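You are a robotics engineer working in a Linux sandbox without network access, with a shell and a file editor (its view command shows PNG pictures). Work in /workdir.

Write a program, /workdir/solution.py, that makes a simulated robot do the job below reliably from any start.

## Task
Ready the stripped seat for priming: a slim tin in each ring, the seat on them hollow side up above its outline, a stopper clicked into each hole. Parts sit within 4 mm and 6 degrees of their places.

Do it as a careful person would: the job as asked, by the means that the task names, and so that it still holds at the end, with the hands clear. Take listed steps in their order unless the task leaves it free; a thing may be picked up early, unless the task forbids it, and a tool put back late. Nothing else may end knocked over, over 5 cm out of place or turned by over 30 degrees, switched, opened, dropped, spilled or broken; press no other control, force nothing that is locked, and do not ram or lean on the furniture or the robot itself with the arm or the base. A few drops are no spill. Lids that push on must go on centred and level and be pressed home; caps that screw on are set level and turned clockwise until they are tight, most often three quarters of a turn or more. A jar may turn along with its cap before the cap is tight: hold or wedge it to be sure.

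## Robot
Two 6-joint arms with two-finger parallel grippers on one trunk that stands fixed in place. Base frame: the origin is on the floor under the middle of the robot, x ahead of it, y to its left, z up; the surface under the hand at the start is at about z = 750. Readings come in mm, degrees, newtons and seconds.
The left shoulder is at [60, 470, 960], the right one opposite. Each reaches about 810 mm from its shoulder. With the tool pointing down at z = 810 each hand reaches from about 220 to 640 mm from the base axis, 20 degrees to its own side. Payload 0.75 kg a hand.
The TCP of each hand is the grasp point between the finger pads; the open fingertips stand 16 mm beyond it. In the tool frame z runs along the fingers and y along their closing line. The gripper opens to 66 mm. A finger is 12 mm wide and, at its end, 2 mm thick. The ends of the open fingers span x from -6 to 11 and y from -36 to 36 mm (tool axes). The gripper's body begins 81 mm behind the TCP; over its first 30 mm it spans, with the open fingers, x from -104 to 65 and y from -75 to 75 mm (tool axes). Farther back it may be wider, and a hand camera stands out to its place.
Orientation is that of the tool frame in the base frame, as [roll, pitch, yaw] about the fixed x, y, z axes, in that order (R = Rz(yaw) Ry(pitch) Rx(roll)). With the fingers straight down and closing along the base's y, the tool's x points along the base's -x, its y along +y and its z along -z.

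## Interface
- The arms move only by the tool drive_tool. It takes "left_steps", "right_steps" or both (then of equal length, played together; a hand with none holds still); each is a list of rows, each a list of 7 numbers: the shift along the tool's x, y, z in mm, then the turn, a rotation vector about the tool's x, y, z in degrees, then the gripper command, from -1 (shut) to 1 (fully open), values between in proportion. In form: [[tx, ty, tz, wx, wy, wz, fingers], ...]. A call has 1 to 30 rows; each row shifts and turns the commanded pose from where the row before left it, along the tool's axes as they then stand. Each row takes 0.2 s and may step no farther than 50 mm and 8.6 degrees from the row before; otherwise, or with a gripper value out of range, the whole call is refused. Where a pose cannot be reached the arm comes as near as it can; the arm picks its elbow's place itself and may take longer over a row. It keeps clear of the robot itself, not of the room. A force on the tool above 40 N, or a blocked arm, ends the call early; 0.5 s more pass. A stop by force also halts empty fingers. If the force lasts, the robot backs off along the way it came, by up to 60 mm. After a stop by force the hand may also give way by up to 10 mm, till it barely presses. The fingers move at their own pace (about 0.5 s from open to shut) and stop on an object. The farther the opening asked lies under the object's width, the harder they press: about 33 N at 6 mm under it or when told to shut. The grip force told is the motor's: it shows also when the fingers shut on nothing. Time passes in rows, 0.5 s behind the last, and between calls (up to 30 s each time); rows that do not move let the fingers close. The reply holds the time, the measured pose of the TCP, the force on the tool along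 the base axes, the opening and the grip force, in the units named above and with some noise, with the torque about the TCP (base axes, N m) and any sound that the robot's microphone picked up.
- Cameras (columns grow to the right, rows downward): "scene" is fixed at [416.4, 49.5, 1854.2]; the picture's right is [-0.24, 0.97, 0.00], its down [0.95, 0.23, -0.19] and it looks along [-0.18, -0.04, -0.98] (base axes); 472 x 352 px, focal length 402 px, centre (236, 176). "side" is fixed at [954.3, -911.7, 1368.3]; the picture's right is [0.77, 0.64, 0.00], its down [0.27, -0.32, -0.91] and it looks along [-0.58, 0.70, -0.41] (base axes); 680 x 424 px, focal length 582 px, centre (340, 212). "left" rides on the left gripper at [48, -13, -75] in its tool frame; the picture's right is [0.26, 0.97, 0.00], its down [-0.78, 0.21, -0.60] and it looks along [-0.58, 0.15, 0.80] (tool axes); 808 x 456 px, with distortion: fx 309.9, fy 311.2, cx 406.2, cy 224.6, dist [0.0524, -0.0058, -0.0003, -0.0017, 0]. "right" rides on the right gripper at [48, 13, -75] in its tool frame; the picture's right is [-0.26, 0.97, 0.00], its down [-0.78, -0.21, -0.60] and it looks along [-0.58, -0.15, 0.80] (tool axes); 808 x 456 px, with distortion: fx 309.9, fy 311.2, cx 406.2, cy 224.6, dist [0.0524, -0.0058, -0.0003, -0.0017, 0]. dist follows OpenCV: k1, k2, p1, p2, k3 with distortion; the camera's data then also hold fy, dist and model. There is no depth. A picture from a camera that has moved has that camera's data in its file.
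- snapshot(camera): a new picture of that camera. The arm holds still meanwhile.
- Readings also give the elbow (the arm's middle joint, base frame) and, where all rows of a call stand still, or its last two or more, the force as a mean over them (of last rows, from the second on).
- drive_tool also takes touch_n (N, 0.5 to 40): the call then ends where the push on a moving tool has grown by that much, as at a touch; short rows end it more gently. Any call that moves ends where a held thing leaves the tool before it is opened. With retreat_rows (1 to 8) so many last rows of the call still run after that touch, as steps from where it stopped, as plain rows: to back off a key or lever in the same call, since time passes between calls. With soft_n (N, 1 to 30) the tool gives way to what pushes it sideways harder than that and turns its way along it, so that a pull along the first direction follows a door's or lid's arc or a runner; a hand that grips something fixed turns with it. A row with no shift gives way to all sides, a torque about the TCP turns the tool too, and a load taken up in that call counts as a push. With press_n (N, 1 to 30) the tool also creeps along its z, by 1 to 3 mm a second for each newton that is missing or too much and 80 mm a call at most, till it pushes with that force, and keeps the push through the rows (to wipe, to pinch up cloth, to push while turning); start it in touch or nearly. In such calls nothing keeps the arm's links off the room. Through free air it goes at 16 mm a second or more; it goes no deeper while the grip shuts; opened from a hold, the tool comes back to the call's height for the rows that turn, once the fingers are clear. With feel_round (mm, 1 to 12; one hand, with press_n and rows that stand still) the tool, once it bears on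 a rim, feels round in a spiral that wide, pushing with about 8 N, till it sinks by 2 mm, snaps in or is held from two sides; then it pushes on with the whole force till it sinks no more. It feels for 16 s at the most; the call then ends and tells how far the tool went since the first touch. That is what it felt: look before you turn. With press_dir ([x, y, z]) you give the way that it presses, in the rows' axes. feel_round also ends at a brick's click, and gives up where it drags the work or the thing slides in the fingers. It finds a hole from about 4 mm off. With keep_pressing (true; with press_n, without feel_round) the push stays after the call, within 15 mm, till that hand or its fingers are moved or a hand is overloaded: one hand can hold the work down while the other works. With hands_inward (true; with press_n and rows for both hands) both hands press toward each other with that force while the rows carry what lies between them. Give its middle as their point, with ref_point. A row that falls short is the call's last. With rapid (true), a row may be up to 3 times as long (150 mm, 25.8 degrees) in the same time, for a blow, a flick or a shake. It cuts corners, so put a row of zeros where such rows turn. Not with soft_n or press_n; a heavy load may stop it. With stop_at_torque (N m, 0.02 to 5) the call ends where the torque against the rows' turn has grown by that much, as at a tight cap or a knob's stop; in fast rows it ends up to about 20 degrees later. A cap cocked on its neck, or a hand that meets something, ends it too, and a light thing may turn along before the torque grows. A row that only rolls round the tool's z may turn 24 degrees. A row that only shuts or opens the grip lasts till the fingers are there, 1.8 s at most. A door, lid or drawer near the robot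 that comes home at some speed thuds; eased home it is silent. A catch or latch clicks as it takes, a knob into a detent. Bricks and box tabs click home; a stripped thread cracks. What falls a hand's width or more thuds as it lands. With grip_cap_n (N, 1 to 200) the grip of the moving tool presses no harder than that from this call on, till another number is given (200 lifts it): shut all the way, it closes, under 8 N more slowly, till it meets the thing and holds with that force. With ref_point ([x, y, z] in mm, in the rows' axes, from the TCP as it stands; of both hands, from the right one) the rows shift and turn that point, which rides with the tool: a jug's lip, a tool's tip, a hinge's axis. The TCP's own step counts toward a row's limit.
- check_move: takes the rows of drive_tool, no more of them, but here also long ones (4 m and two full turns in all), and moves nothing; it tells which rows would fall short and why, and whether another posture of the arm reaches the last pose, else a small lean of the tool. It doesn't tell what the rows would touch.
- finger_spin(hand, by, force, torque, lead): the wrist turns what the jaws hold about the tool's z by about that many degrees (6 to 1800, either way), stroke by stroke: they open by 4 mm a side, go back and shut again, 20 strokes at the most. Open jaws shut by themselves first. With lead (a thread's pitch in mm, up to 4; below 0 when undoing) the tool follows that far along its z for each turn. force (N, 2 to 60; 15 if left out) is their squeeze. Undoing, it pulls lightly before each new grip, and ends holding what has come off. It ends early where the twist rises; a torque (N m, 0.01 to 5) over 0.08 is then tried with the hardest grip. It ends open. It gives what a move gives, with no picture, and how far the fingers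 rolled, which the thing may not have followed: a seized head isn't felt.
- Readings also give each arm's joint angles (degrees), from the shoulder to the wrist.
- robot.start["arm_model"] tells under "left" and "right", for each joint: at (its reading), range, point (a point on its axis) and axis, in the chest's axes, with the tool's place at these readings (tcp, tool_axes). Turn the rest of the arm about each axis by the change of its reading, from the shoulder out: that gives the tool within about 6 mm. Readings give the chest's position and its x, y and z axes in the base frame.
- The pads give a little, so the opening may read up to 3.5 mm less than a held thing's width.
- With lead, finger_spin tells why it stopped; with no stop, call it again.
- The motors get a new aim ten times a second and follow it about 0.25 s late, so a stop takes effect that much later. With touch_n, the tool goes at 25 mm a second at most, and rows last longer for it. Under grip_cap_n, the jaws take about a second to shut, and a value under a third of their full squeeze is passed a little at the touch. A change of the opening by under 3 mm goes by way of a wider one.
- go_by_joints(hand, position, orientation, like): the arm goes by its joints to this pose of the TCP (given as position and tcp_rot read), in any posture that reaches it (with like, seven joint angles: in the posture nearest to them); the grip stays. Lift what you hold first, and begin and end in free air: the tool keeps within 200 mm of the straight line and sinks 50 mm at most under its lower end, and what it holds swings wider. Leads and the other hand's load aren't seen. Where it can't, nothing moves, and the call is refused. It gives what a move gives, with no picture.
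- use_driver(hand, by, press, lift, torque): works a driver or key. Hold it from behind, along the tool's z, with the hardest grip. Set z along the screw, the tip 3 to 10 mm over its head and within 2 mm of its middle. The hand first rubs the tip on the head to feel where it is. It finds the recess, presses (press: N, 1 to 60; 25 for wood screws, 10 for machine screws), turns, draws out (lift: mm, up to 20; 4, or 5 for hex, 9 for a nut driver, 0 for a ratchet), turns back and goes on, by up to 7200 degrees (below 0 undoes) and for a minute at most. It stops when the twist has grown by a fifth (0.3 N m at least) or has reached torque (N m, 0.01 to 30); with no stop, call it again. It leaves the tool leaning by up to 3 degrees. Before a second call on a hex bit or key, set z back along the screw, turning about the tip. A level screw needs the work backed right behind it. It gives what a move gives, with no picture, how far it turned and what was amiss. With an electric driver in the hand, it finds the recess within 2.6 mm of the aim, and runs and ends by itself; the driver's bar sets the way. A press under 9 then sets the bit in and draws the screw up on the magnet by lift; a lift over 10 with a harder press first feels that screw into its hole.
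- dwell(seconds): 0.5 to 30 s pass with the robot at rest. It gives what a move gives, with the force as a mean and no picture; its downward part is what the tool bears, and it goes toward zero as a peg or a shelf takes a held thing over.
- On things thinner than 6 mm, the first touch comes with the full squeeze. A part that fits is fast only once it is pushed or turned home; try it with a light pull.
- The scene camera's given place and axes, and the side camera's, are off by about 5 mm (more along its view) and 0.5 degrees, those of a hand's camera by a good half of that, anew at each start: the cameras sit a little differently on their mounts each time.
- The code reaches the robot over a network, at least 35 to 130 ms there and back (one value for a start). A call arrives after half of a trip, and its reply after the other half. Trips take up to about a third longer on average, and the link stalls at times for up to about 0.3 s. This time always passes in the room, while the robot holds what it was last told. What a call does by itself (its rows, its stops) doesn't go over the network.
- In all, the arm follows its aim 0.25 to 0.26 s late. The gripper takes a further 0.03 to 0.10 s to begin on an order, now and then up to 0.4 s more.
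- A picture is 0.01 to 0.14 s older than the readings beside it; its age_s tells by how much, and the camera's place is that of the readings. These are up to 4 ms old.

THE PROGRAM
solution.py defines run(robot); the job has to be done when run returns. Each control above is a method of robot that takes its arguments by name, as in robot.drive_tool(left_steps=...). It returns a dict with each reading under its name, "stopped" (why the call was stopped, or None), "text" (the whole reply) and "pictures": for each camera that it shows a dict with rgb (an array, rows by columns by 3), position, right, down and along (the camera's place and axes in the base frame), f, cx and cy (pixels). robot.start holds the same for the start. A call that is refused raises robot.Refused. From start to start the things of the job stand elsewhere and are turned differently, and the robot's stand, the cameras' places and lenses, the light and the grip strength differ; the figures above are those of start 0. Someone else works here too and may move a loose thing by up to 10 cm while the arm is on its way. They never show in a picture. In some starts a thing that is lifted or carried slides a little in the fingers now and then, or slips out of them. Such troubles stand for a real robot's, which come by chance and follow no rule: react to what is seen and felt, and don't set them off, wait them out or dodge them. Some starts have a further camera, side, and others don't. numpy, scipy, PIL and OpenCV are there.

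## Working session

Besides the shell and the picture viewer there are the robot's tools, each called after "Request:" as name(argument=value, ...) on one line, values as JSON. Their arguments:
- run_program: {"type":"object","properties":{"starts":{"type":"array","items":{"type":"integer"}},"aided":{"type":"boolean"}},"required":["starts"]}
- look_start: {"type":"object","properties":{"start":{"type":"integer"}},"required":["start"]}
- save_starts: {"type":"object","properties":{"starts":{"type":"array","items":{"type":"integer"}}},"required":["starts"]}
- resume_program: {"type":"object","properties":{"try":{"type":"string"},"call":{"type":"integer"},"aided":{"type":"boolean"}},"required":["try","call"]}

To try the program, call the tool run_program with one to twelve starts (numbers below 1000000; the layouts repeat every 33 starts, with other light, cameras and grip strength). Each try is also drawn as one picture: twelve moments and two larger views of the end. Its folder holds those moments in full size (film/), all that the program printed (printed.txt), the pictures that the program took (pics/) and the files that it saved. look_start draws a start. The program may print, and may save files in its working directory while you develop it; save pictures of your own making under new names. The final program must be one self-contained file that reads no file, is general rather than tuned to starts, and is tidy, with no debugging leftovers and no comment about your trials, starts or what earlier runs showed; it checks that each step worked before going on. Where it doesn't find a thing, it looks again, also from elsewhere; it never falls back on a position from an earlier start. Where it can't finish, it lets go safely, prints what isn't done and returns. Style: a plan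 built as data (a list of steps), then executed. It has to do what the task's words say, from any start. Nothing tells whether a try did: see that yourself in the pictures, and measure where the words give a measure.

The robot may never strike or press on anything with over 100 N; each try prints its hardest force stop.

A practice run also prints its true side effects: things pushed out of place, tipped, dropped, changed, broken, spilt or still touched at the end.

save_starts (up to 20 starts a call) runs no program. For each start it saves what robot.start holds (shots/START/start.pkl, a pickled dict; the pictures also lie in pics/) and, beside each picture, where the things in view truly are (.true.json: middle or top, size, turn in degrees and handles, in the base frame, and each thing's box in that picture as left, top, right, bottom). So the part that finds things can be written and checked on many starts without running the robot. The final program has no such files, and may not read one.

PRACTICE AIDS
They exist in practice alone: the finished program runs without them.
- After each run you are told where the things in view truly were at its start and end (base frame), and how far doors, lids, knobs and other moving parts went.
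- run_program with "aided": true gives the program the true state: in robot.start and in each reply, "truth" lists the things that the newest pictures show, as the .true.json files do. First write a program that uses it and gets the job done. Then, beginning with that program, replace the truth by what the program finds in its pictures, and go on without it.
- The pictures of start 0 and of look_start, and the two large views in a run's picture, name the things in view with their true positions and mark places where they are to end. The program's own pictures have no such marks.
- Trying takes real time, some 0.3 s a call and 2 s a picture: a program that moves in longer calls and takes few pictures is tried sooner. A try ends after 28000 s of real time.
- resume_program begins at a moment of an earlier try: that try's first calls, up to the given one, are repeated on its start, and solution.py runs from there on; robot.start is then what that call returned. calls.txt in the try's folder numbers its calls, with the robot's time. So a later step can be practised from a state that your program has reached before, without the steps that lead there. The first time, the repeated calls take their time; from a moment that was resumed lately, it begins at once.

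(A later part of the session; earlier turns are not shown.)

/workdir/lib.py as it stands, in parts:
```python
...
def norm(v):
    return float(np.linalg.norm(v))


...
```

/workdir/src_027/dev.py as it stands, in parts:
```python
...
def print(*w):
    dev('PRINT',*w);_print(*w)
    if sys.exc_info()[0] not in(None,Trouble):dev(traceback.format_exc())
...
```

View /workdir/v/w2.png

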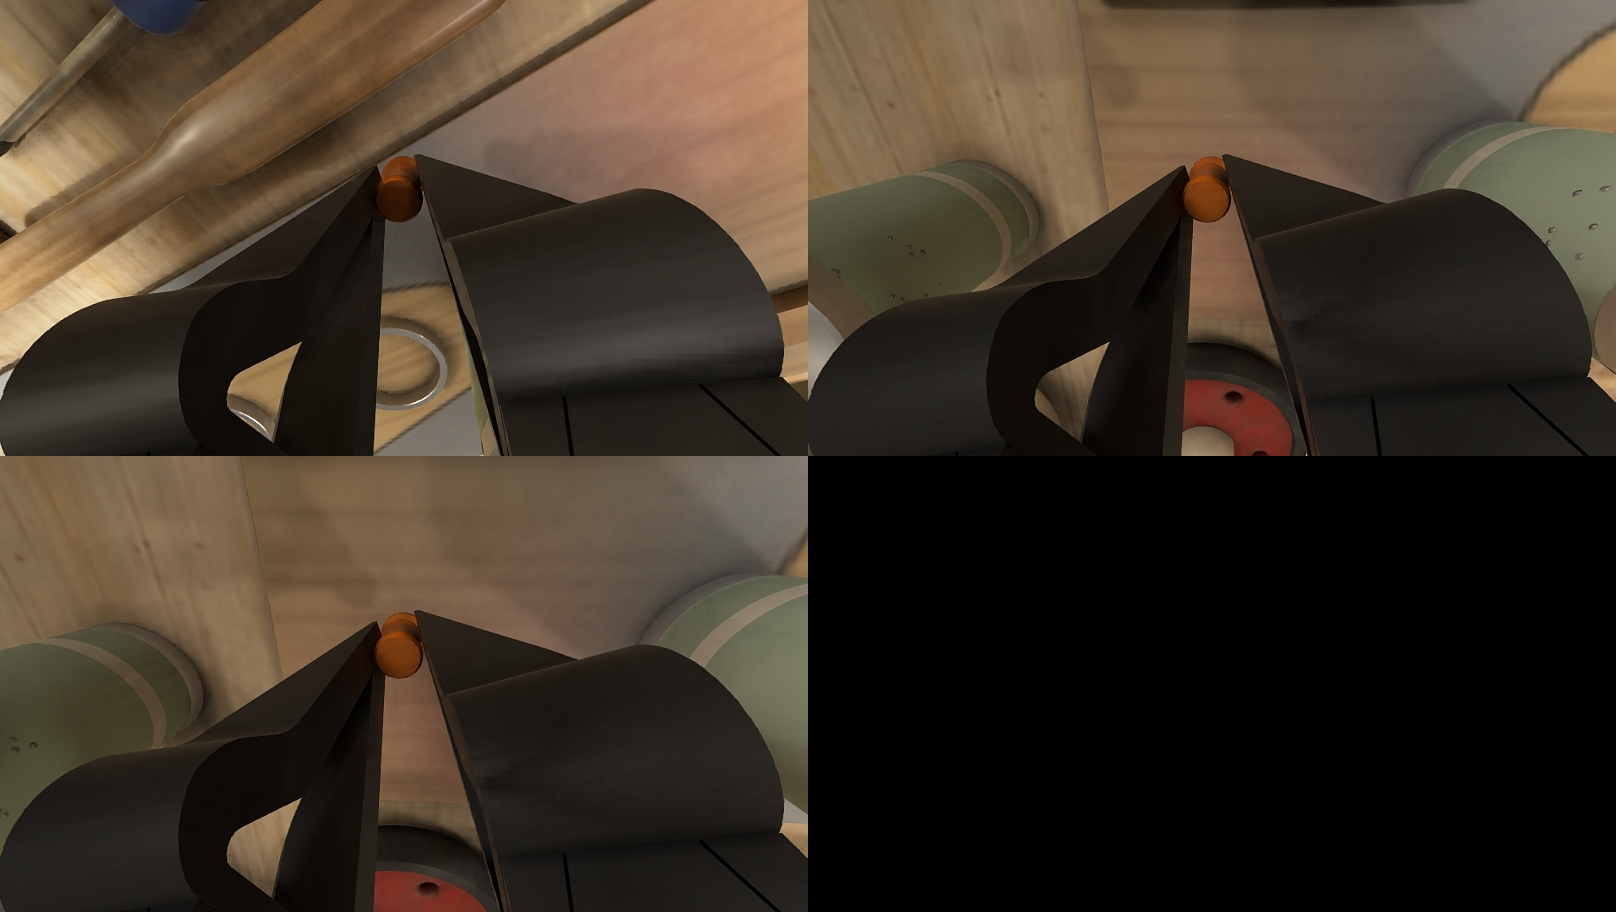

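```bash
cd /workdir; cat > w13.py <<'EOF'
import glob,re,numpy as np
n=0
for f in sorted(glob.glob('runs/02[0-9]_start*/notes.txt')):
    last=None
    for l in open(f):
        if '==' in l:last=None
        m=re.match(r'\[(\d+)\] check_hold (\w+) \[(.*?)\] axis \[(.*?)\] w (\S+) (\S+) (\w+) \[(.*?)\] tilt (\d+) *\| err \[(.*?)\] tilt (\S+)',l)
        if m:
            n+=1;a=np.array(m[4].split(),float);p=np.array(m[3].split(),float);e=np.array(m[10].split(),float)
            jump=last is not None and (np.linalg.norm(a-last[0])>10 or np.linalg.norm(p-last[1])>(2.5 if m[7]=='stopper' else 6))
            t0,t1=int(m[9]),float(m[11]);bad=min(abs(t0-t1),abs(180-t0-t1))>6
            if jump or bad:print(f.split('/')[1],m[1],m[7],'JUMP' if jump else '',last and (a-last[0]).round(),last and (p-last[1]).round(),'share',m[6],'err',e.round(),'tilt',t0,t1,'BAD'*bad)
            last=a,p
print(n)
EOF
python3 w13.py | cut -c1-150 | tail -50; cat hd.py | head -30; ls -la held*.pkl
```

```text
020_start42 178 tin JUMP [-2. -0.  2.] [7. 0. 5.] share 0.55 err [  0.   0. -10.] tilt 2 1.0 
020_start45 102 stopper JUMP [-27.  -0.  12.] [-0. -0.  0.] share 0.69 err [ 0.  4. -6.] tilt 17 3.0 BAD
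020_start45 104 stopper JUMP [ 24.   2. -11.] [ 0. -0.  1.] share 0.61 err [ 1.  6. -6.] tilt 15 20.0 
020_start59 234 stopper JUMP [ 0.  0. -0.] [ 1.  0. -4.] share 0.70 err [-0.  1.  0.] tilt 3 1.0 
020_start59 248 stopper JUMP [-1. -0.  2.] [-1. -0.  3.] share 0.72 err [ 1.  3. -1.] tilt 1 2.0 
020_start59 257 stopper JUMP [ 2.  1. -2.] [ 1.  0. -2.] share 0.68 err [ 0.  0. -1.] tilt 1 1.0 
020_start63 314 stopper JUMP [-13.  -1.   5.] [ 1.  0. -2.] share 0.70 err [ 2.  1. -2.] tilt 8 2.0 
020_start63 323 stopper JUMP [15. -0. -5.] [ 1.  0. -2.] share 0.72 err [ 0. -0. -1.] tilt 9 10.0 
022_start51 259 stopper JUMP [-5. -0.  4.] [-1. -0.  3.] share 0.59 err [ 1.  2. -1.] tilt 3 0.0 
022_start53 247 stopper JUMP [-4.  0.  5.] [-1. -0.  3.] share 0.68 err [ 1.  1. -0.] tilt 3 2.0 
023_start66 542 stopper JUMP [-1. -0. -1.] [ 2.  0. -3.] share 0.75 err [1. 0. 1.] tilt 1 1.0 
023_start69 50 stopper JUMP [-0.  0.  0.] [1. 0. 3.] share 0.84 err [-0.  1. -0.] tilt 0 0.0 
023_start73 46 stopper JUMP [-2. -2.  1.] [-1. -0.  3.] share 0.81 err [ 1.  4. -3.] tilt 1 2.0 
023_start73 49 stopper JUMP [ 4.  1. -2.] [ 1.  0. -3.] share 0.78 err [-1.  2. -1.] tilt 3 3.0 
023_start74 81 stopper JUMP [-5. -1.  2.] [ 1. -0.  4.] share 0.74 err [-1.  0. -1.] tilt 3 1.0 
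023_start77 419 tin JUMP [-1. -0. -1.] [-24.   0.  24.] share 0.48 err [ -0.   1. -53.] tilt 1 180.0 
023_start77 422 tin JUMP [-0. -0. -0.] [-9.  0.  9.] share 0.60 err [ -1.  -1. -66.] tilt 0 179.0 
024_start69 495 stopper JUMP [-0.  0.  0.] [ 4.  0. -2.] share 0.80 err [ 1. -0. -0.] tilt 0 0.0 
024_start70 340 stopper JUMP [-2.  0.  2.] [1. 0. 2.] share 0.76 err [ 0.  1. -1.] tilt 2 1.0 
024_start77 48 stopper JUMP [1. 1. 0.] [0. 0. 3.] share 0.74 err [-0.  1. -0.] tilt 1 0.0 
024_start79 47 stopper JUMP [-5. -0.  3.] [-1. -0.  4.] share 0.67 err [ 3.  3. -4.] tilt 4 1.0 
024_start96 402 stopper JUMP [ 2.  2. -1.] [ 2.  0. -3.] share 0.70 err [-0. -0.  1.] tilt 2 2.0 
025_start1 129 stopper JUMP [ 76.  -0. -36.] [-4. -0.  2.] share 0.72 err [ 1.  1. -0.] tilt 1 1.0 
025_start12 132 stopper JUMP [24.  1. -3.] [-2.  0. -1.] share 0.65 err [-0.  2. -2.] tilt 1 0.0 
025_start12 137 stopper JUMP [54. -2. 15.] [-6.  0.  0.] share 0.58 err [ 4.  5. -1.] tilt 33 1.0 BAD
025_start13 100 stopper JUMP [17. -0. -6.] [-1.  0.  3.] share 0.79 err [ 0.  1. -2.] tilt 2 2.0 
025_start16 104 tin JUMP [-5.  4. -5.] [-25.  -1.  22.] share 0.51 err [ -1.   1. -56.] tilt 4 179.0 
025_start17 74 stopper JUMP [-23.   0.   2.] [ 2. -0.  2.] share 0.77 err [ 0. -0. -2.] tilt 1 1.0 
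025_start6 101 stopper JUMP [ 57.   0. -18.] [-4.  0.  0.] share 0.68 err [ 0.  1. -0.] tilt 1 1.0 
025_start9 78 stopper JUMP [-4. -0.  2.] [-1. -0.  3.] share 0.75 err [ 3.  3. -4.] tilt 3 0.0 
026_start19 267 stopper JUMP [-4. -1.  3.] [2. 0. 2.] share 0.78 err [-0.  1.  0.] tilt 4 1.0 
026_start28 335 stopper JUMP [-8.  1.  7.] [ 2. -0.  0.] share 0.66 err [ 0. -0.  0.] tilt 5 8.0 
026_start30 74 stopper JUMP [ 4.  2. -1.] [1. 0. 2.] share 0.79 err [-0.  1.  0.] tilt 2 1.0 
026_start40 46 stopper JUMP [-0. -1.  0.] [-1. -0.  3.] share 0.81 err [ 2.  4. -3.] tilt 0 2.0 
026_start40 49 stopper JUMP [ 3. -0. -2.] [ 1.  0. -3.] share 0.76 err [ 0.  2. -1.] tilt 2 2.0 
026_start40 266 stopper JUMP [ 3.  1. -1.] [ 1. -0. -3.] share 0.69 err [ 1. -1. -0.] tilt 2 2.0 
026_start40 284 stopper JUMP [ 0.  0. -0.] [ 3. -0. -1.] share 0.68 err [ 2. -0. -2.] tilt 0 1.0 
027_start23 64 stopper JUMP [37.  2. 17.] [-5. -0. -1.] share 0.79 err [ 6.  1. -2.] tilt 23 1.0 BAD
027_start23 508 stopper JUMP [10. -2. 13.] [-1.  0. -1.] share 0.68 err [-0.  0.  1.] tilt 10 0.0 BAD
027_start54 56 stopper JUMP [-2. -0.  1.] [ 2. -0.  3.] share 0.78 err [ 0.  1. -1.] tilt 2 1.0 
027_start67 84 stopper JUMP [ 2.  0. -0.] [1. 0. 5.] share 0.84 err [ 1.  0. -1.] tilt 1 0.0 
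027_start71 118 tin JUMP [-1.  0.  0.] [ 9.  0. 32.] share 0.81 err [-0. -0. -0.] tilt 0 0.0 
027_start76 84 stopper JUMP [0. 2. 0.] [-0.  0.  4.] share 0.68 err [-0.  1. -0.] tilt 1 0.0 
027_start76 354 stopper JUMP [-3.  1.  2.] [3. 0. 3.] share 0.81 err [-0.  0.  0.] tilt 3 1.0 
027_start76 492 stopper JUMP [ 0. -0.  0.] [0. 0. 3.] share 0.73 err [-1. -0.  2.] tilt 1 1.0 
1879
"""collects held pictures -> held_<prefix>.pkl"""
from lg import *
import sys,os
out=[]
for d in sorted(glob.glob(f'runs/{sys.argv[1]}*')):
  run=d[5:];L=readlog(run);S=[e[2] for e in L if e[0]=='snap' and 'arms' in e[2]];nxt={a['n']:b for a,b in zip(S,S[1:])};seq=0
  for p in snaps(run,lambda r:any(a['held'] for a in r['arms'])):
    if not p.held:continue
    a=p.arm;k=p.name=='right';first=p.tag.endswith('take');seq+=first
    if first or 'push_in' not in p.tag:
        if 'seat' not in p.tag:a.locate(p,[t.hull() for t in p.true])
    w=apply(a.tool,p.held.middle);c=[t for t in p.true if t.kind==p.held.kind]
    if not c:continue
    tr=min(c,key=lambda t:norm(t.middle-w))
    if 'arms' in nxt.get(p.n,{}) and nxt[p.n]['arms'][k]['held']:after=Thing(*nxt[p.n]['arms'][k]['held'])
    else:after=None
    c=dict(p.body.robot.c);c['rgb']=cv2.imencode('.png',c['rgb'][:330,200:660])[1];c['cx']-=200
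    out.append(dict(run=run,n=p.n,seq=seq,first=first,tag=p.tag,c=c,mount=a.mount.copy(),held=p.held,after=after,opening=a.opening,tool=a.tool,mid=apply(inv(a.tool),tr.middle),tilt=tr.t['tilt']))
pickle.dump(out,open(f'held_{sys.argv[1]}.pkl','wb'));print(len(out))
-rw-r--r-- 1 agent agent 56197160 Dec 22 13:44 held_018.pkl
```

```bash
cd /workdir; sed -n 40,132p src/c_models.py; ./nt.sh 025_start16 60 135 | grep -E "tin" | cut -c1-140;  ./nt.sh 023_start77 395 440 | grep -E "tin" | cut -c1-140
```

```text
BOARD_HALF, BENCH = np.array([109.0, 418.0]), -9.0
BENCH_IN_BASE = 750.0
RACK_HALF = np.array([13.0, 72.0])
TIN_RADIUS, TIN_HEIGHT = 27.3, 92.0
TIN_BANDS = (10.0, 24.5, 31.3, 84.4)     # heights of the label's lower edge, its pale stripe, and its upper edge
STOPPER_RADIUS, STOPPER_HEIGHT, STEM = 7.0, 26.0, 4.5
STOPPER_PROFILE = [(2.2, 0), (3.4, 1.5), (3.4, 4.2), (7.4, 4.25), (7.4, 6.15), (5.8, 7.0), (5.8, 21.0), (6.72, 23.5),
                   (6.72, 24.8), (5.9, 26.0)]
SEAT_HEIGHT, SEAT_WALL, SEAT_FLOOR = 16.0, 4.0, 3.9
SEAT_WEIGHT_AT = np.array([0.0, 12.0, 0.0])
HOLES = np.array([[0.0, -121.6, 7.55], [-57.7, 61.6, 7.55], [57.7, 61.6, 7.55]])


def board_edges():
    points, tangents, out = saddle(0.0, 0.0, 200)
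    edges = Edges(points + OUTLINE, tangents, out, "line", 2.0)
    for ring in RINGS:
        edges += circle(ring + RING_HEIGHT * Z, RING_RADIUS, 48, "steel", 4.0)
    for hole in RACK:
        edges += circle(hole, 4.2, 8, "brighter")
    for side in (-1, 1):
        edges += segment([side * BOARD_HALF[0], -240, 0], [side * BOARD_HALF[0], 40, 0], 30, side * X, "warmer")
    return edges


BOARD = board_edges()


def seat_edges(eye):
    """The edges of the seat, hollow side up, that show from the point eye."""
    def over_rim(points):
        sight = eye - points
        return saddle_distance(points + sight * ((SEAT_HEIGHT - points[:, 2]) / sight[:, 2])[:, None]) < -2.5

    def contour(grow, z, way, kind):
        points, tangents, out = saddle(grow, z, 120)
        return Edges(points, tangents, way * out, kind)

    edges, floor = contour(0, SEAT_HEIGHT, 1, "any"), contour(-4.3, SEAT_FLOOR, -1, "brighter")
    slope = ((eye - edges.points) * edges.across).sum(1) / (eye[2] - SEAT_HEIGHT)
    near = np.linalg.norm(eye - edges.points, axis=1) < 210
    edges += floor[over_rim(floor.points)] + contour(-0.2, 6.5, 1, "any")[slope > 0.3]
    edges += contour(-1.6, SEAT_HEIGHT, 1, "brighter")[near] + contour(-1.6, 5.8, -1, "brighter")[near & (slope < -0.35)]
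    for hole in HOLES:
        base = circle([*hole[:2], SEAT_FLOOR], 8.85, 20, "brighter")
        sight = unit(eye - base.points)
        boss = base[(sight * base.across).sum(1) * 3.9 + sight[:, 2] * 3.1 > 0.5]
        boss += circle(hole, 5.7, 16, "brighter", outward=-1) + circle(hole, 3.8, 12, "brighter")
        edges += boss[over_rim(boss.points)]
    return edges


def turned_edges(profile, creases, eye, count, kind):
    """The silhouette and the creases of a turned shape, whose profile lists radii and heights from its foot up."""
    r, z = np.array(profile, float).T
    normals = unit(np.vstack([[0, -1], np.column_stack([np.diff(z), -np.diff(r)]), [0, 1]]))
    far, bearing, parts = np.hypot(*eye[:2]), np.arctan2(eye[1], eye[0]), []
    for k in range(len(r)):
        rim, (out, up) = circle(z[k] * Z, r[k], max(int(count * r[k] / r.max()), 8), kind), normals[k] + normals[k + 1]
        parts.append(Edges(rim.points, rim.tangents, -out * rim.across - up * Z, kind))
        out, up = normals[k + 1]
        cos = (out * r[k] - up * (eye[2] - z[k])) / max(out * far, 1e-6)
        for a in (bearing + np.array([1, -1]) * np.arccos(cos)) if abs(cos) < 1 and k + 1 < len(r) else ():
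            way = np.array([np.cos(a), np.sin(a), 0])
            ends = [r[j] * way + z[j] * Z for j in (k, k + 1)]
            parts.append(segment(*ends, 2 + int(norm(ends[1] - ends[0]) * count / (6 * r.max())), -way, kind)[1:-1])
    edges = sum(parts[1:], parts[0])
    p, sight = edges.points[:, None], unit(eye - edges.points)[:, None]
    nearest = -(p * sight)[..., :2].sum(2) / np.maximum((sight[..., :2] ** 2).sum(2), 1e-9)
    steps = np.hstack([nearest, (z - p[..., 2]) / np.where(abs(sight[..., 2]) < 1e-6, 1e-6, sight[..., 2])])
    q = p + sight * steps[..., None]
    inside = np.interp(q[..., 2], np.r_[z[0] - 0.01, z, z[-1] + 0.01], np.r_[0, r, 0]) - np.hypot(q[..., 0], q[..., 1])
    depth, before = inside.max(1) / r.max(), (inside * (steps > 0)).max(1) / r.max()
    crease = np.isin(edges.points[:, 2], z[creases]) & (before < 0.02) & (depth > 0.12)
    edges.kind = np.where(crease, "any", edges.kind)
    return edges[crease | (depth < 0.02)]


def stopper_edges(eye):
    return turned_edges(STOPPER_PROFILE, [3, 4, 5, 7, 9], eye, 32, "orange")


def tin_edges(eye):
    edges = turned_edges([(TIN_RADIUS, 0), (TIN_RADIUS, TIN_HEIGHT)], [0, 1], eye, 48, "any")
    on_label = (edges.points[:, 2] > TIN_BANDS[0]) & (edges.points[:, 2] < TIN_BANDS[-1])
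    edges.kind = np.where(on_label, "greener", "any")
    for z, way in zip(TIN_BANDS, (1, -1, 1, -1)):
        band = circle(z * Z, TIN_RADIUS, 40, "greener")
        facing = (unit(eye - band.points) * band.across).sum(1) > 0.2
        edges += Edges(band.points, band.tangents, way * Z, "greener")[facing]
    return edges


[60] inspect right tin [39.2 -258. 45.2] tilt 1 | err [-0.8 0. -0.8] tilt 0
[72] CH right [10.2 0. 23.1] axis [-40.8 -0. -91.3] w 55.30 0.81 tin [39.3 -258.1 81.7] tilt 1 | err [-0.7 -0.1 -2.3] tilt 0
[72] INJECT drop tin 5 of 8
[74] PRINT Not yet so that a tin stands in each ring: the right arm was stopped on its way.
[88] inspect right tin [90.7 -50.7 28.3] tilt 90 | err [12.7 18.3 0.3] tilt 90
[88] tin [-78.4 -228.6 45.3] tilt 1 | err [0.6 -0.6 -0.7] tilt 0
[88] tin [90.7 -50.7 28.3] tilt 90 | err [12.7 18.3 0.3] tilt 90
[88] == a tin stands in each ring clock 142.40 [0. 0. 0. 0. 0. 0. 1. 0.5] [0.1 -0. 0. 0.1 0.1 0.1 1.1 0.6]
[90] inspect right tin [90.4 -50.9 28.5] tilt 90 | err [12.4 18.1 0.5] tilt 90
[102] CH right [-10.7 0. 18.6] axis [77.4 -0.2 -63.4] w 54.60 0.58 tin [89.2 -51.7 61.1] tilt 89 | err [13.2 18.3 0.1] tilt 91
[104] CH right [-35.6 -0.7 41. ] axis [72.6 3.6 -68.7] w 54.60 0.51 tin [-2. -27.3 50.3] tilt 4 | err [-1. 0.7 -55.7] tilt 179
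[107] CH right [-34. -0.7 40. ] axis [71.1 3.6 -70.2] w 54.60 0.66 tin [-1.8 -27.3 69.5] tilt 1 | err [2.2 -2.3 -53.5] tilt 175
[115] inspect right tin [-1.4 -26.9 46.6] tilt 1 | err [-0.4 -0.9 0.6] tilt 180
[115] == a tin stands in each ring clock 183.70 [0. 0. 0. 0. 0. 0. 1. 0.5] [0. -0.1 -0.3 0.2 0.3 -0. 1.3 0.5]
[117] inspect right tin [-78.5 -228.4 44.5] tilt 1 | err [0.5 -0.4 -1.5] tilt 0
[129] CH right [3.5 0.1 25.5] axis [-0.5 -0.4 -100. ] w 54.70 0.67 tin [-77.9 -228.5 84.1] tilt 1 | err [0.1 -0.5 -2.9] tilt 0
[131] CH right [3.6 0.1 25.4] axis [-0.7 0.2 -100. ] w 54.70 0.70 tin [-1.8 -164. 88. ] tilt 1 | err [-0.8 -1. -1. ] tilt 1
[134] CH right [3.7 0. 25.4] axis [-1.1 0.4 -100. ] w 54.70 0.77 tin [-0. -162.7 69.5] | err [-0. 0.3 -0.5] tilt 0
[403] tin [71.9 -48.6 46.3] tilt 7 | err [18.9 -4.6 12.3] tilt 98
[403] tin [-30. -470.7 35.5] tilt 1 | err [-2. 0.3 -1.5] tilt 0
[403] == a tin stands in each ring clock 828.60 [-0.1 0.1 0.1 0.2 -0. -0.2 0.6 0.4] [0. 0. 0. 0. 0. 0. 1. 0.6]
[405] inspect left tin [72.2 -50.8 30.8] tilt 81 | err [19.2 -6.8 -3.2] tilt 98
[417] CH left [-7.8 0. 18.5] axis [72.5 0.3 -68.8] w 54.50 0.58 tin [65.7 -47.5 59. ] tilt 80 | err [16.7 -6.5 -3. ] tilt 100
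[419] CH left [-31.9 0.1 42.1] axis [71.3 -0.1 -70.1] w 54.50 0.48 tin [-1.4 -25.4 48.9] tilt 1 | err [-0.4 0.6 -53.1] tilt 180
[422] CH left [-40.5 0.3 50.9] axis [70.8 -0.6 -70.6] w 54.50 0.60 tin [0.2 -26.7 55.3] | err [-0.8 -0.7 -65.7] tilt 179
[432] inspect left tin [1.2 -26.3 46.3] | err [-1.8 0.7 0.3] tilt 180
[434] PRINT Not done: a tin stands in each ring; the lies within reach of both hands; the seat lies on the tins; the seat lies above its out
```

```bash
cd /workdir; cat src/b_pictures.py
```

```text
# ---------------------------------------------------------------- pictures and edge fitting

# Channels that depend little on the light, from the logarithms or the relative changes of red, green and blue.
CHANNELS = {"light": lambda c: c.mean(-1), "warm": lambda c: c[..., 0] - c[..., 2], "red": lambda c: c[..., 0] - c[..., 1],
            "green": lambda c: c @ np.float32([-0.7, 1, -0.3]),
            "orange": lambda c: np.minimum(c[..., 0] - c[..., 1], 0.42 * (c[..., 0] - c[..., 2]))}


class Picture:
    """One picture with its lens, its place (T) and a mask of what is hidden."""

    def __init__(self, data):
        self.f = np.array([data["f"], data.get("fy", data["f"])], float)
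        self.centre = np.array([data["cx"], data["cy"]], float) - 0.5
        self.dist = np.array(data.get("dist", np.zeros(5)), float)
        u, _, vt = np.linalg.svd(np.array([data["right"], data["down"], data["along"]], float).T)
        self.T = pose(data["position"], u @ vt)
        self.rgb = np.asarray(data["rgb"])[..., :3]
        self.height, self.width = self.rgb.shape[:2]
        self.soft = cv2.GaussianBlur(self.rgb.astype(np.float32), (0, 0), 0.7) + 8
        self.around = cv2.GaussianBlur(self.soft, (0, 0), 4)
        self.hidden = np.zeros((self.height, self.width), np.uint8)

    def pixels(self, q):
        """Pixels of points given in the camera's own axes."""
        z = np.maximum(q[..., 2], 1e-3)
        x, y = q[..., 0] / z, q[..., 1] / z
        k1, k2, p1, p2, _ = self.dist
        r = np.minimum(x * x + y * y, 4.0)
        x, y = np.clip(x, -20, 20), np.clip(y, -20, 20)
        grow = 1 + k1 * r + k2 * r * r
        return np.stack([x * grow + 2 * p1 * x * y + p2 * (r + 2 * x * x),
                         y * grow + p1 * (r + 2 * y * y) + 2 * p2 * x * y], -1) * self.f + self.centre

    def project(self, points):
        return self.pixels(apply(inv(self.T), points))

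    def sample(self, image, uv):
        flat, shape = np.asarray(uv, np.float32).reshape(-1, 2), np.shape(uv)[:-1] + image.shape[2:]
        if len(flat) == 0:
            return np.zeros(shape, image.dtype)
        grid = np.resize(flat, (-(-len(flat) // 1024), 1024, 2))
        got = cv2.remap(image, grid, None, cv2.INTER_LINEAR, borderMode=cv2.BORDER_REPLICATE)
        return got.ravel()[:np.prod(shape, dtype=int)].reshape(shape)

    def channel(self, name, uv):
        return CHANNELS[name](np.log(self.sample(self.soft, uv)))

    def shows(self, q, hidden=None):
        """Which points, in the camera's axes, are in the picture and not hidden."""
        uv = self.pixels(q)
        inside = (q[..., 2] > 10) & (uv > 3).all(-1) & (uv < [self.width - 4, self.height - 4]).all(-1)
        return inside & (self.sample(self.hidden if hidden is None else hidden, uv) == 0)

    def level_grid(self, low, high, z, cell):
        """A grid of points at the height z, their pixels, and which of them show."""
        xs, ys = np.meshgrid(*(np.arange(a, b, cell) for a, b in zip(low, high)), indexing="ij")
        grid = np.dstack([xs, ys, z + 0 * xs])
        return grid, self.project(grid), self.shows(apply(inv(self.T), grid))

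    def silhouette(self, bodies, margin=0, T=None):
        """Mask of the convex hulls of point sets, whose frame is T as seen from the camera."""
        T = inv(self.T) if T is None else T
        mask = np.zeros_like(self.hidden)
        for points in bodies:
            q = apply(T, points)
            if (q[:, 2] > 5).sum() < 3:
                continue
            q[:, 2] = np.maximum(q[:, 2], 5)
            hull = cv2.convexHull(np.clip(self.pixels(q), -4000, 4000).astype(np.float32))
            hull = np.rint(hull).astype(np.int32)
            cv2.fillConvexPoly(mask, hull, 255)
            if margin:
                cv2.polylines(mask, [hull], True, 255, 2 * margin)
        return mask


# How each kind of edge shows: its channel, its form, and the contrast that counts as seen.
# A step rises toward the sample's "across" direction; a band is lower than both its sides.
KINDS = {"line": ("light", "band", 0.06), "steel": ("warm", "band", 0.15), "brighter": ("light", "step", 0.15),
         "warmer": ("warm", "step", 0.08), "orange": ("orange", "step", 0.06), "greener": ("green", "step", 0.03),
         "any": (None, "change", 0.07)}
GAINS = (("light", 0.4), ("warm", 0.7), ("red", 1.3))


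class Edges:
    """Samples on a thing's edges: place, direction along and across, kind and width."""

    def __init__(self, points, tangents, across, kind, width=0.0):
        self.points = np.asarray(points, float)
        count = len(self.points)
        self.tangents = unit(np.broadcast_to(tangents, (count, 3)))
        self.across = unit(np.broadcast_to(across, (count, 3)))
        self.kind = np.broadcast_to(kind, count)
        self.width = np.broadcast_to(width, count)

    def __getitem__(self, keep):
        return Edges(self.points[keep], self.tangents[keep], self.across[keep], self.kind[keep], self.width[keep])

    def __add__(self, other):
        return Edges(*(np.concatenate([getattr(self, name), getattr(other, name)])
                       for name in ("points", "tangents", "across", "kind", "width")))


def circle(centre, radius, count, kind, width=0.0, outward=1):
    a = np.linspace(0, 2 * np.pi, count, endpoint=False)
    out = np.column_stack([np.cos(a), np.sin(a), 0 * a])
    return Edges(np.asarray(centre) + radius * out, np.cross(Z, out), outward * out, kind, width)


def segment(a, b, count, across, kind):
    return Edges(np.linspace(a, b, count), np.subtract(b, a), across, kind)


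class Scan:
    """The contrast of a model's edges, scanned across each of them in one picture."""

    def __init__(self, picture, edges, seen_as, hidden, reach, step):
        q = apply(seen_as, edges.points)
        keep = picture.shows(q, hidden)
        edges, q, R = edges[keep], q[keep], seen_as[:3, :3]
        self.picture, self.points, self.kind = picture, edges.points, edges.kind
        self.uv = picture.pixels(q)
        tangent = unit(picture.pixels(q + 0.1 * edges.tangents @ R.T) - self.uv)
        normal = tangent[:, ::-1] * [-1, 1]
        scale = 10 * ((picture.pixels(q + 0.1 * edges.across @ R.T) - self.uv) * normal).sum(1)
        self.normal = normal * np.where(scale < 0, -1, 1)[:, None]
        self.offsets = np.arange(-reach, reach + 1e-6, step)
        self.contrast = np.zeros((len(q), len(self.offsets)), np.float32)
        for kind in set(edges.kind):
            some = edges.kind == kind
            self.contrast[some] = self.profile(some, np.maximum(edges.width * abs(scale) / 2, 1.0)[some], *KINDS[kind])
        path = self.uv[:, None] + self.normal[:, None] * self.offsets[:, None]
        self.contrast[picture.sample(picture.hidden if hidden is None else hidden, path) > 0] = 0

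    def profile(self, some, half, channel, form, least):
        def rise(at):
            path = uv + normal * (self.offsets + at[:, None])[..., None]
            return (picture.sample(picture.soft, path + normal) - picture.sample(picture.soft, path - normal)) / level

        # The light's level is held fixed over stretches of the scan, or edges would shift toward their dark side.
        picture, uv, normal = self.picture, self.uv[some][:, None], self.normal[some][:, None]
        level = picture.sample(picture.around, uv + normal * 12 * np.rint(self.offsets / 12)[:, None])
        if form == "band":
            into, out = -CHANNELS[channel](rise(-half)), CHANNELS[channel](rise(half))
            return np.minimum(into + out, 6 * np.minimum(into, out)) / least
        change = rise(0 * half)
        if form == "step":
            return CHANNELS[channel](change) / least
        return np.sqrt(sum((gain * CHANNELS[name](change)) ** 2 for name, gain in GAINS)) / least

    def moves(self, seen_as):
        """How far each sample lies along its scan line when the thing is seen so."""
        return ((self.picture.pixels(apply(seen_as, self.points)) - self.uv) * self.normal).sum(1)

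    def tops(self):
        """The contrast where it peaks, and nought elsewhere."""
        c = np.pad(self.contrast, ((0, 0), (1, 1)), constant_values=np.inf)
        return self.contrast * ((self.contrast >= c[:, :-2]) & (self.contrast > c[:, 2:]))

    def peaks(self):
        """For each sample the offset of its best edge, nearer ones preferred, and whether there is one."""
        c, t, tops = self.contrast, self.offsets, self.tops()[:, 1:-1]
        i = np.argmax((tops > 1) * np.clip(tops, 0, 9) ** 0.5 / (1 + (1.5 * t[1:-1] / t[-1]) ** 2), 1) + 1
        rows = np.arange(len(c))
        before, at, after = c[rows, i - 1], c[rows, i], c[rows, i + 1]
        fine = np.clip(0.5 * (before - after) / np.minimum(before - 2 * at + after, -1e-6), -1, 1)
        return t[i] + fine * (t[1] - t[0]), (tops > 1).any(1)


class Fit:
    """Fits unknowns x, with mean 0 and covariance prior, so that models lie on their edges.

    Each term is (picture, model, seen_as, hidden): seen_as(x) is the model's pose in the camera's
    axes, model(eye) gives the edges that show from a point in the model's frame, and hidden is
    a mask of what is covered, or None for the picture's own.
    """

    def __init__(self, terms, prior, noise=0.7):
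        self.terms, self.prior, self.noise = terms, prior, noise
        self.x, self.cov = np.zeros(len(prior)), prior
        self.found, self.share = np.zeros(len(terms), int), np.zeros(len(terms))
        scans = self.scan(1, 1)
        if sum(len(s.points) for s in scans) < 6:
            return
        slope = self.slopes(scans)
        reach = min(3 * np.percentile(np.sqrt(((slope @ prior) * slope).sum(1)), 80), 70)
        scale = 1.0
        while reach > 7:
            self.search(np.ceil(reach), 1.0, scale)
            reach, scale = reach / 3, scale / 2.5
        self.search(7, 0.25, max(scale, 0.3))
        for reach in (2.5, 2, 2):
            self.refine(reach)

    def scan(self, reach, step):
        views = [seen_as(self.x) for _, _, seen_as, _ in self.terms]
        return [Scan(picture, model(inv(view)[:3, 3]), view, hidden, reach, step)
                for (picture, model, _, hidden), view in zip(self.terms, views)]

    def moves(self, scans, x):
        return np.concatenate([s.moves(term[2](x)) for s, term in zip(scans, self.terms)])

    def slopes(self, scans):
        steps = 0.01 * np.sqrt(np.diag(self.prior))
        return np.column_stack([self.moves(scans, self.x + d) / h for d, h in zip(np.diag(steps), steps)])

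    def search(self, reach, step, scale):
        """Random search, narrowing down, for the unknowns that put most samples on edges."""
        scans = self.scan(reach, step)
        tops = np.clip(np.vstack([s.tops() for s in scans]) / 2.5, 0, 1)
        if len(tops) < 6:
            return
        root = np.linalg.cholesky(self.prior)
        slope, here = self.slopes(scans) @ root, np.linalg.solve(root, self.x)
        shape = np.linalg.cholesky(np.linalg.inv(np.eye(len(here)) + slope.T @ slope / len(slope) * (10 * scale / reach) ** 2))
        rng, size = np.random.default_rng(0), tops.shape[1]
        tries = np.vstack([0 * here, scale * rng.normal(size=(3000, len(here)))])
        for round_ in range(8):
            width = max(reach / 4 * 0.7 ** round_, 0.5 + step / 2) / step
            merit = np.minimum(tops @ np.exp(-(np.subtract.outer(range(size), range(size)) / width) ** 2 / 2), 1.2)
            merit = np.pad(merit - merit.mean(1, keepdims=True), ((0, 0), (1, 1)))
            at = np.clip(np.rint((tries @ slope.T + reach) / step + 1).astype(int), 0, size + 1)
            score = merit[np.arange(len(merit)), at].sum(1) - 0.4 * ((tries + here) ** 2).sum(1)
            best = tries[np.argsort(-score)[:40]]
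            jitter = rng.normal(size=(1000, len(here))) @ shape.T * scale * 0.8 ** round_
            tries = np.vstack([best, np.repeat(best, 25, 0) + jitter])
        self.x = self.x + root @ best[0]

    def refine(self, reach):
        scans = self.scan(reach, 0.5)
        if sum(len(s.points) for s in scans) < 6:
            return
        wanted, seen = (np.concatenate(part) for part in zip(*(s.peaks() for s in scans)))
        slope, stiff, d = self.slopes(scans), np.linalg.inv(self.prior), 0 * self.x
        for _ in range(5):
            weight = seen / (1 + ((wanted - slope @ d) / (reach / 4)) ** 2) / self.noise ** 2
            self.cov = np.linalg.inv(slope.T @ (slope * weight[:, None]) + stiff)
            d = self.cov @ (slope.T @ (weight * wanted) - stiff @ self.x)
        self.x = self.x + d
        good = np.split(seen & (abs(wanted - slope @ d) < 1.0), np.cumsum([len(s.points) for s in scans])[:-1])
        self.found = np.array([g.sum() for g in good])
        self.share = np.array([g.sum() / max(len(g), 1) for g in good])
```

```bash
cd /workdir && ls && wc -l src/*.py
```

```text
again.py
ba_board.pkl
ba_board.py
ba_fing.pkl
ba_fing.py
ba_seat.py
ba_seat2.py
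ba_seat3.py
ba_st.py
ba_tin.py
build.sh
dump.py
e1.py
e10.py
e11.py
e12.py
e13.py
e14.py
e15.py
e16.py
e2.py
e3.py
e4.py
e5.py
e6.py
e7.py
e8.py
e9.py
ed.py
ev.py
f64.py
f77.py
fake.py
fall.py
fi.py
fit0.py
fl.py
fw.py
fw2.py
hd.py
held_018.pkl
hv.py
inj.py
inj2.py
inj3.py
k1.py
k2.py
k3.py
k4.py
kin0.py
kin1.py
kin2.py
kin3.py
lg.py
lib.py
lst.py
mont.py
nt.sh
p.py
p1.py
p10.py
p2.py
p3.py
p4.py
p5.py
p6.py
p7.py
p8.py
p9.py
p_common.py
pics
probe_head.py
pu.py
pv.py
q1.py
q2.py
rp.py
runs
sh.py
shots
solution.py
src
src_017
src_018
src_020
src_022
src_023
src_024
src_025
src_026
src_027
st14.py
st15.py
start0
state.py
t1.py
t2.py
t3.py
t4.py
t5.py
t6.py
t7.py
u1.py
u10.py
u11.py
u12.py
u13.py
u2.py
u3.py
u4.py
u5.py
u6.py
u7.py
u8.py
u9.py
util.py
v
w1.py
w10.py
w11.py
w12.py
w13.py
w2.py
w3.py
w4.py
w5.py
w6.py
w7.py
w8.py
w9.py
x.py
   117 src/a_geometry.py
   245 src/b_pictures.py
   157 src/c_models.py
   328 src/d_arm.py
    66 src/dev.py
   151 src/e_room.py
   149 src/f_sight.py
   417 src/g_plans.py
   452 src/h_job.py
   261 src/i_steps.py
  2343 total
```

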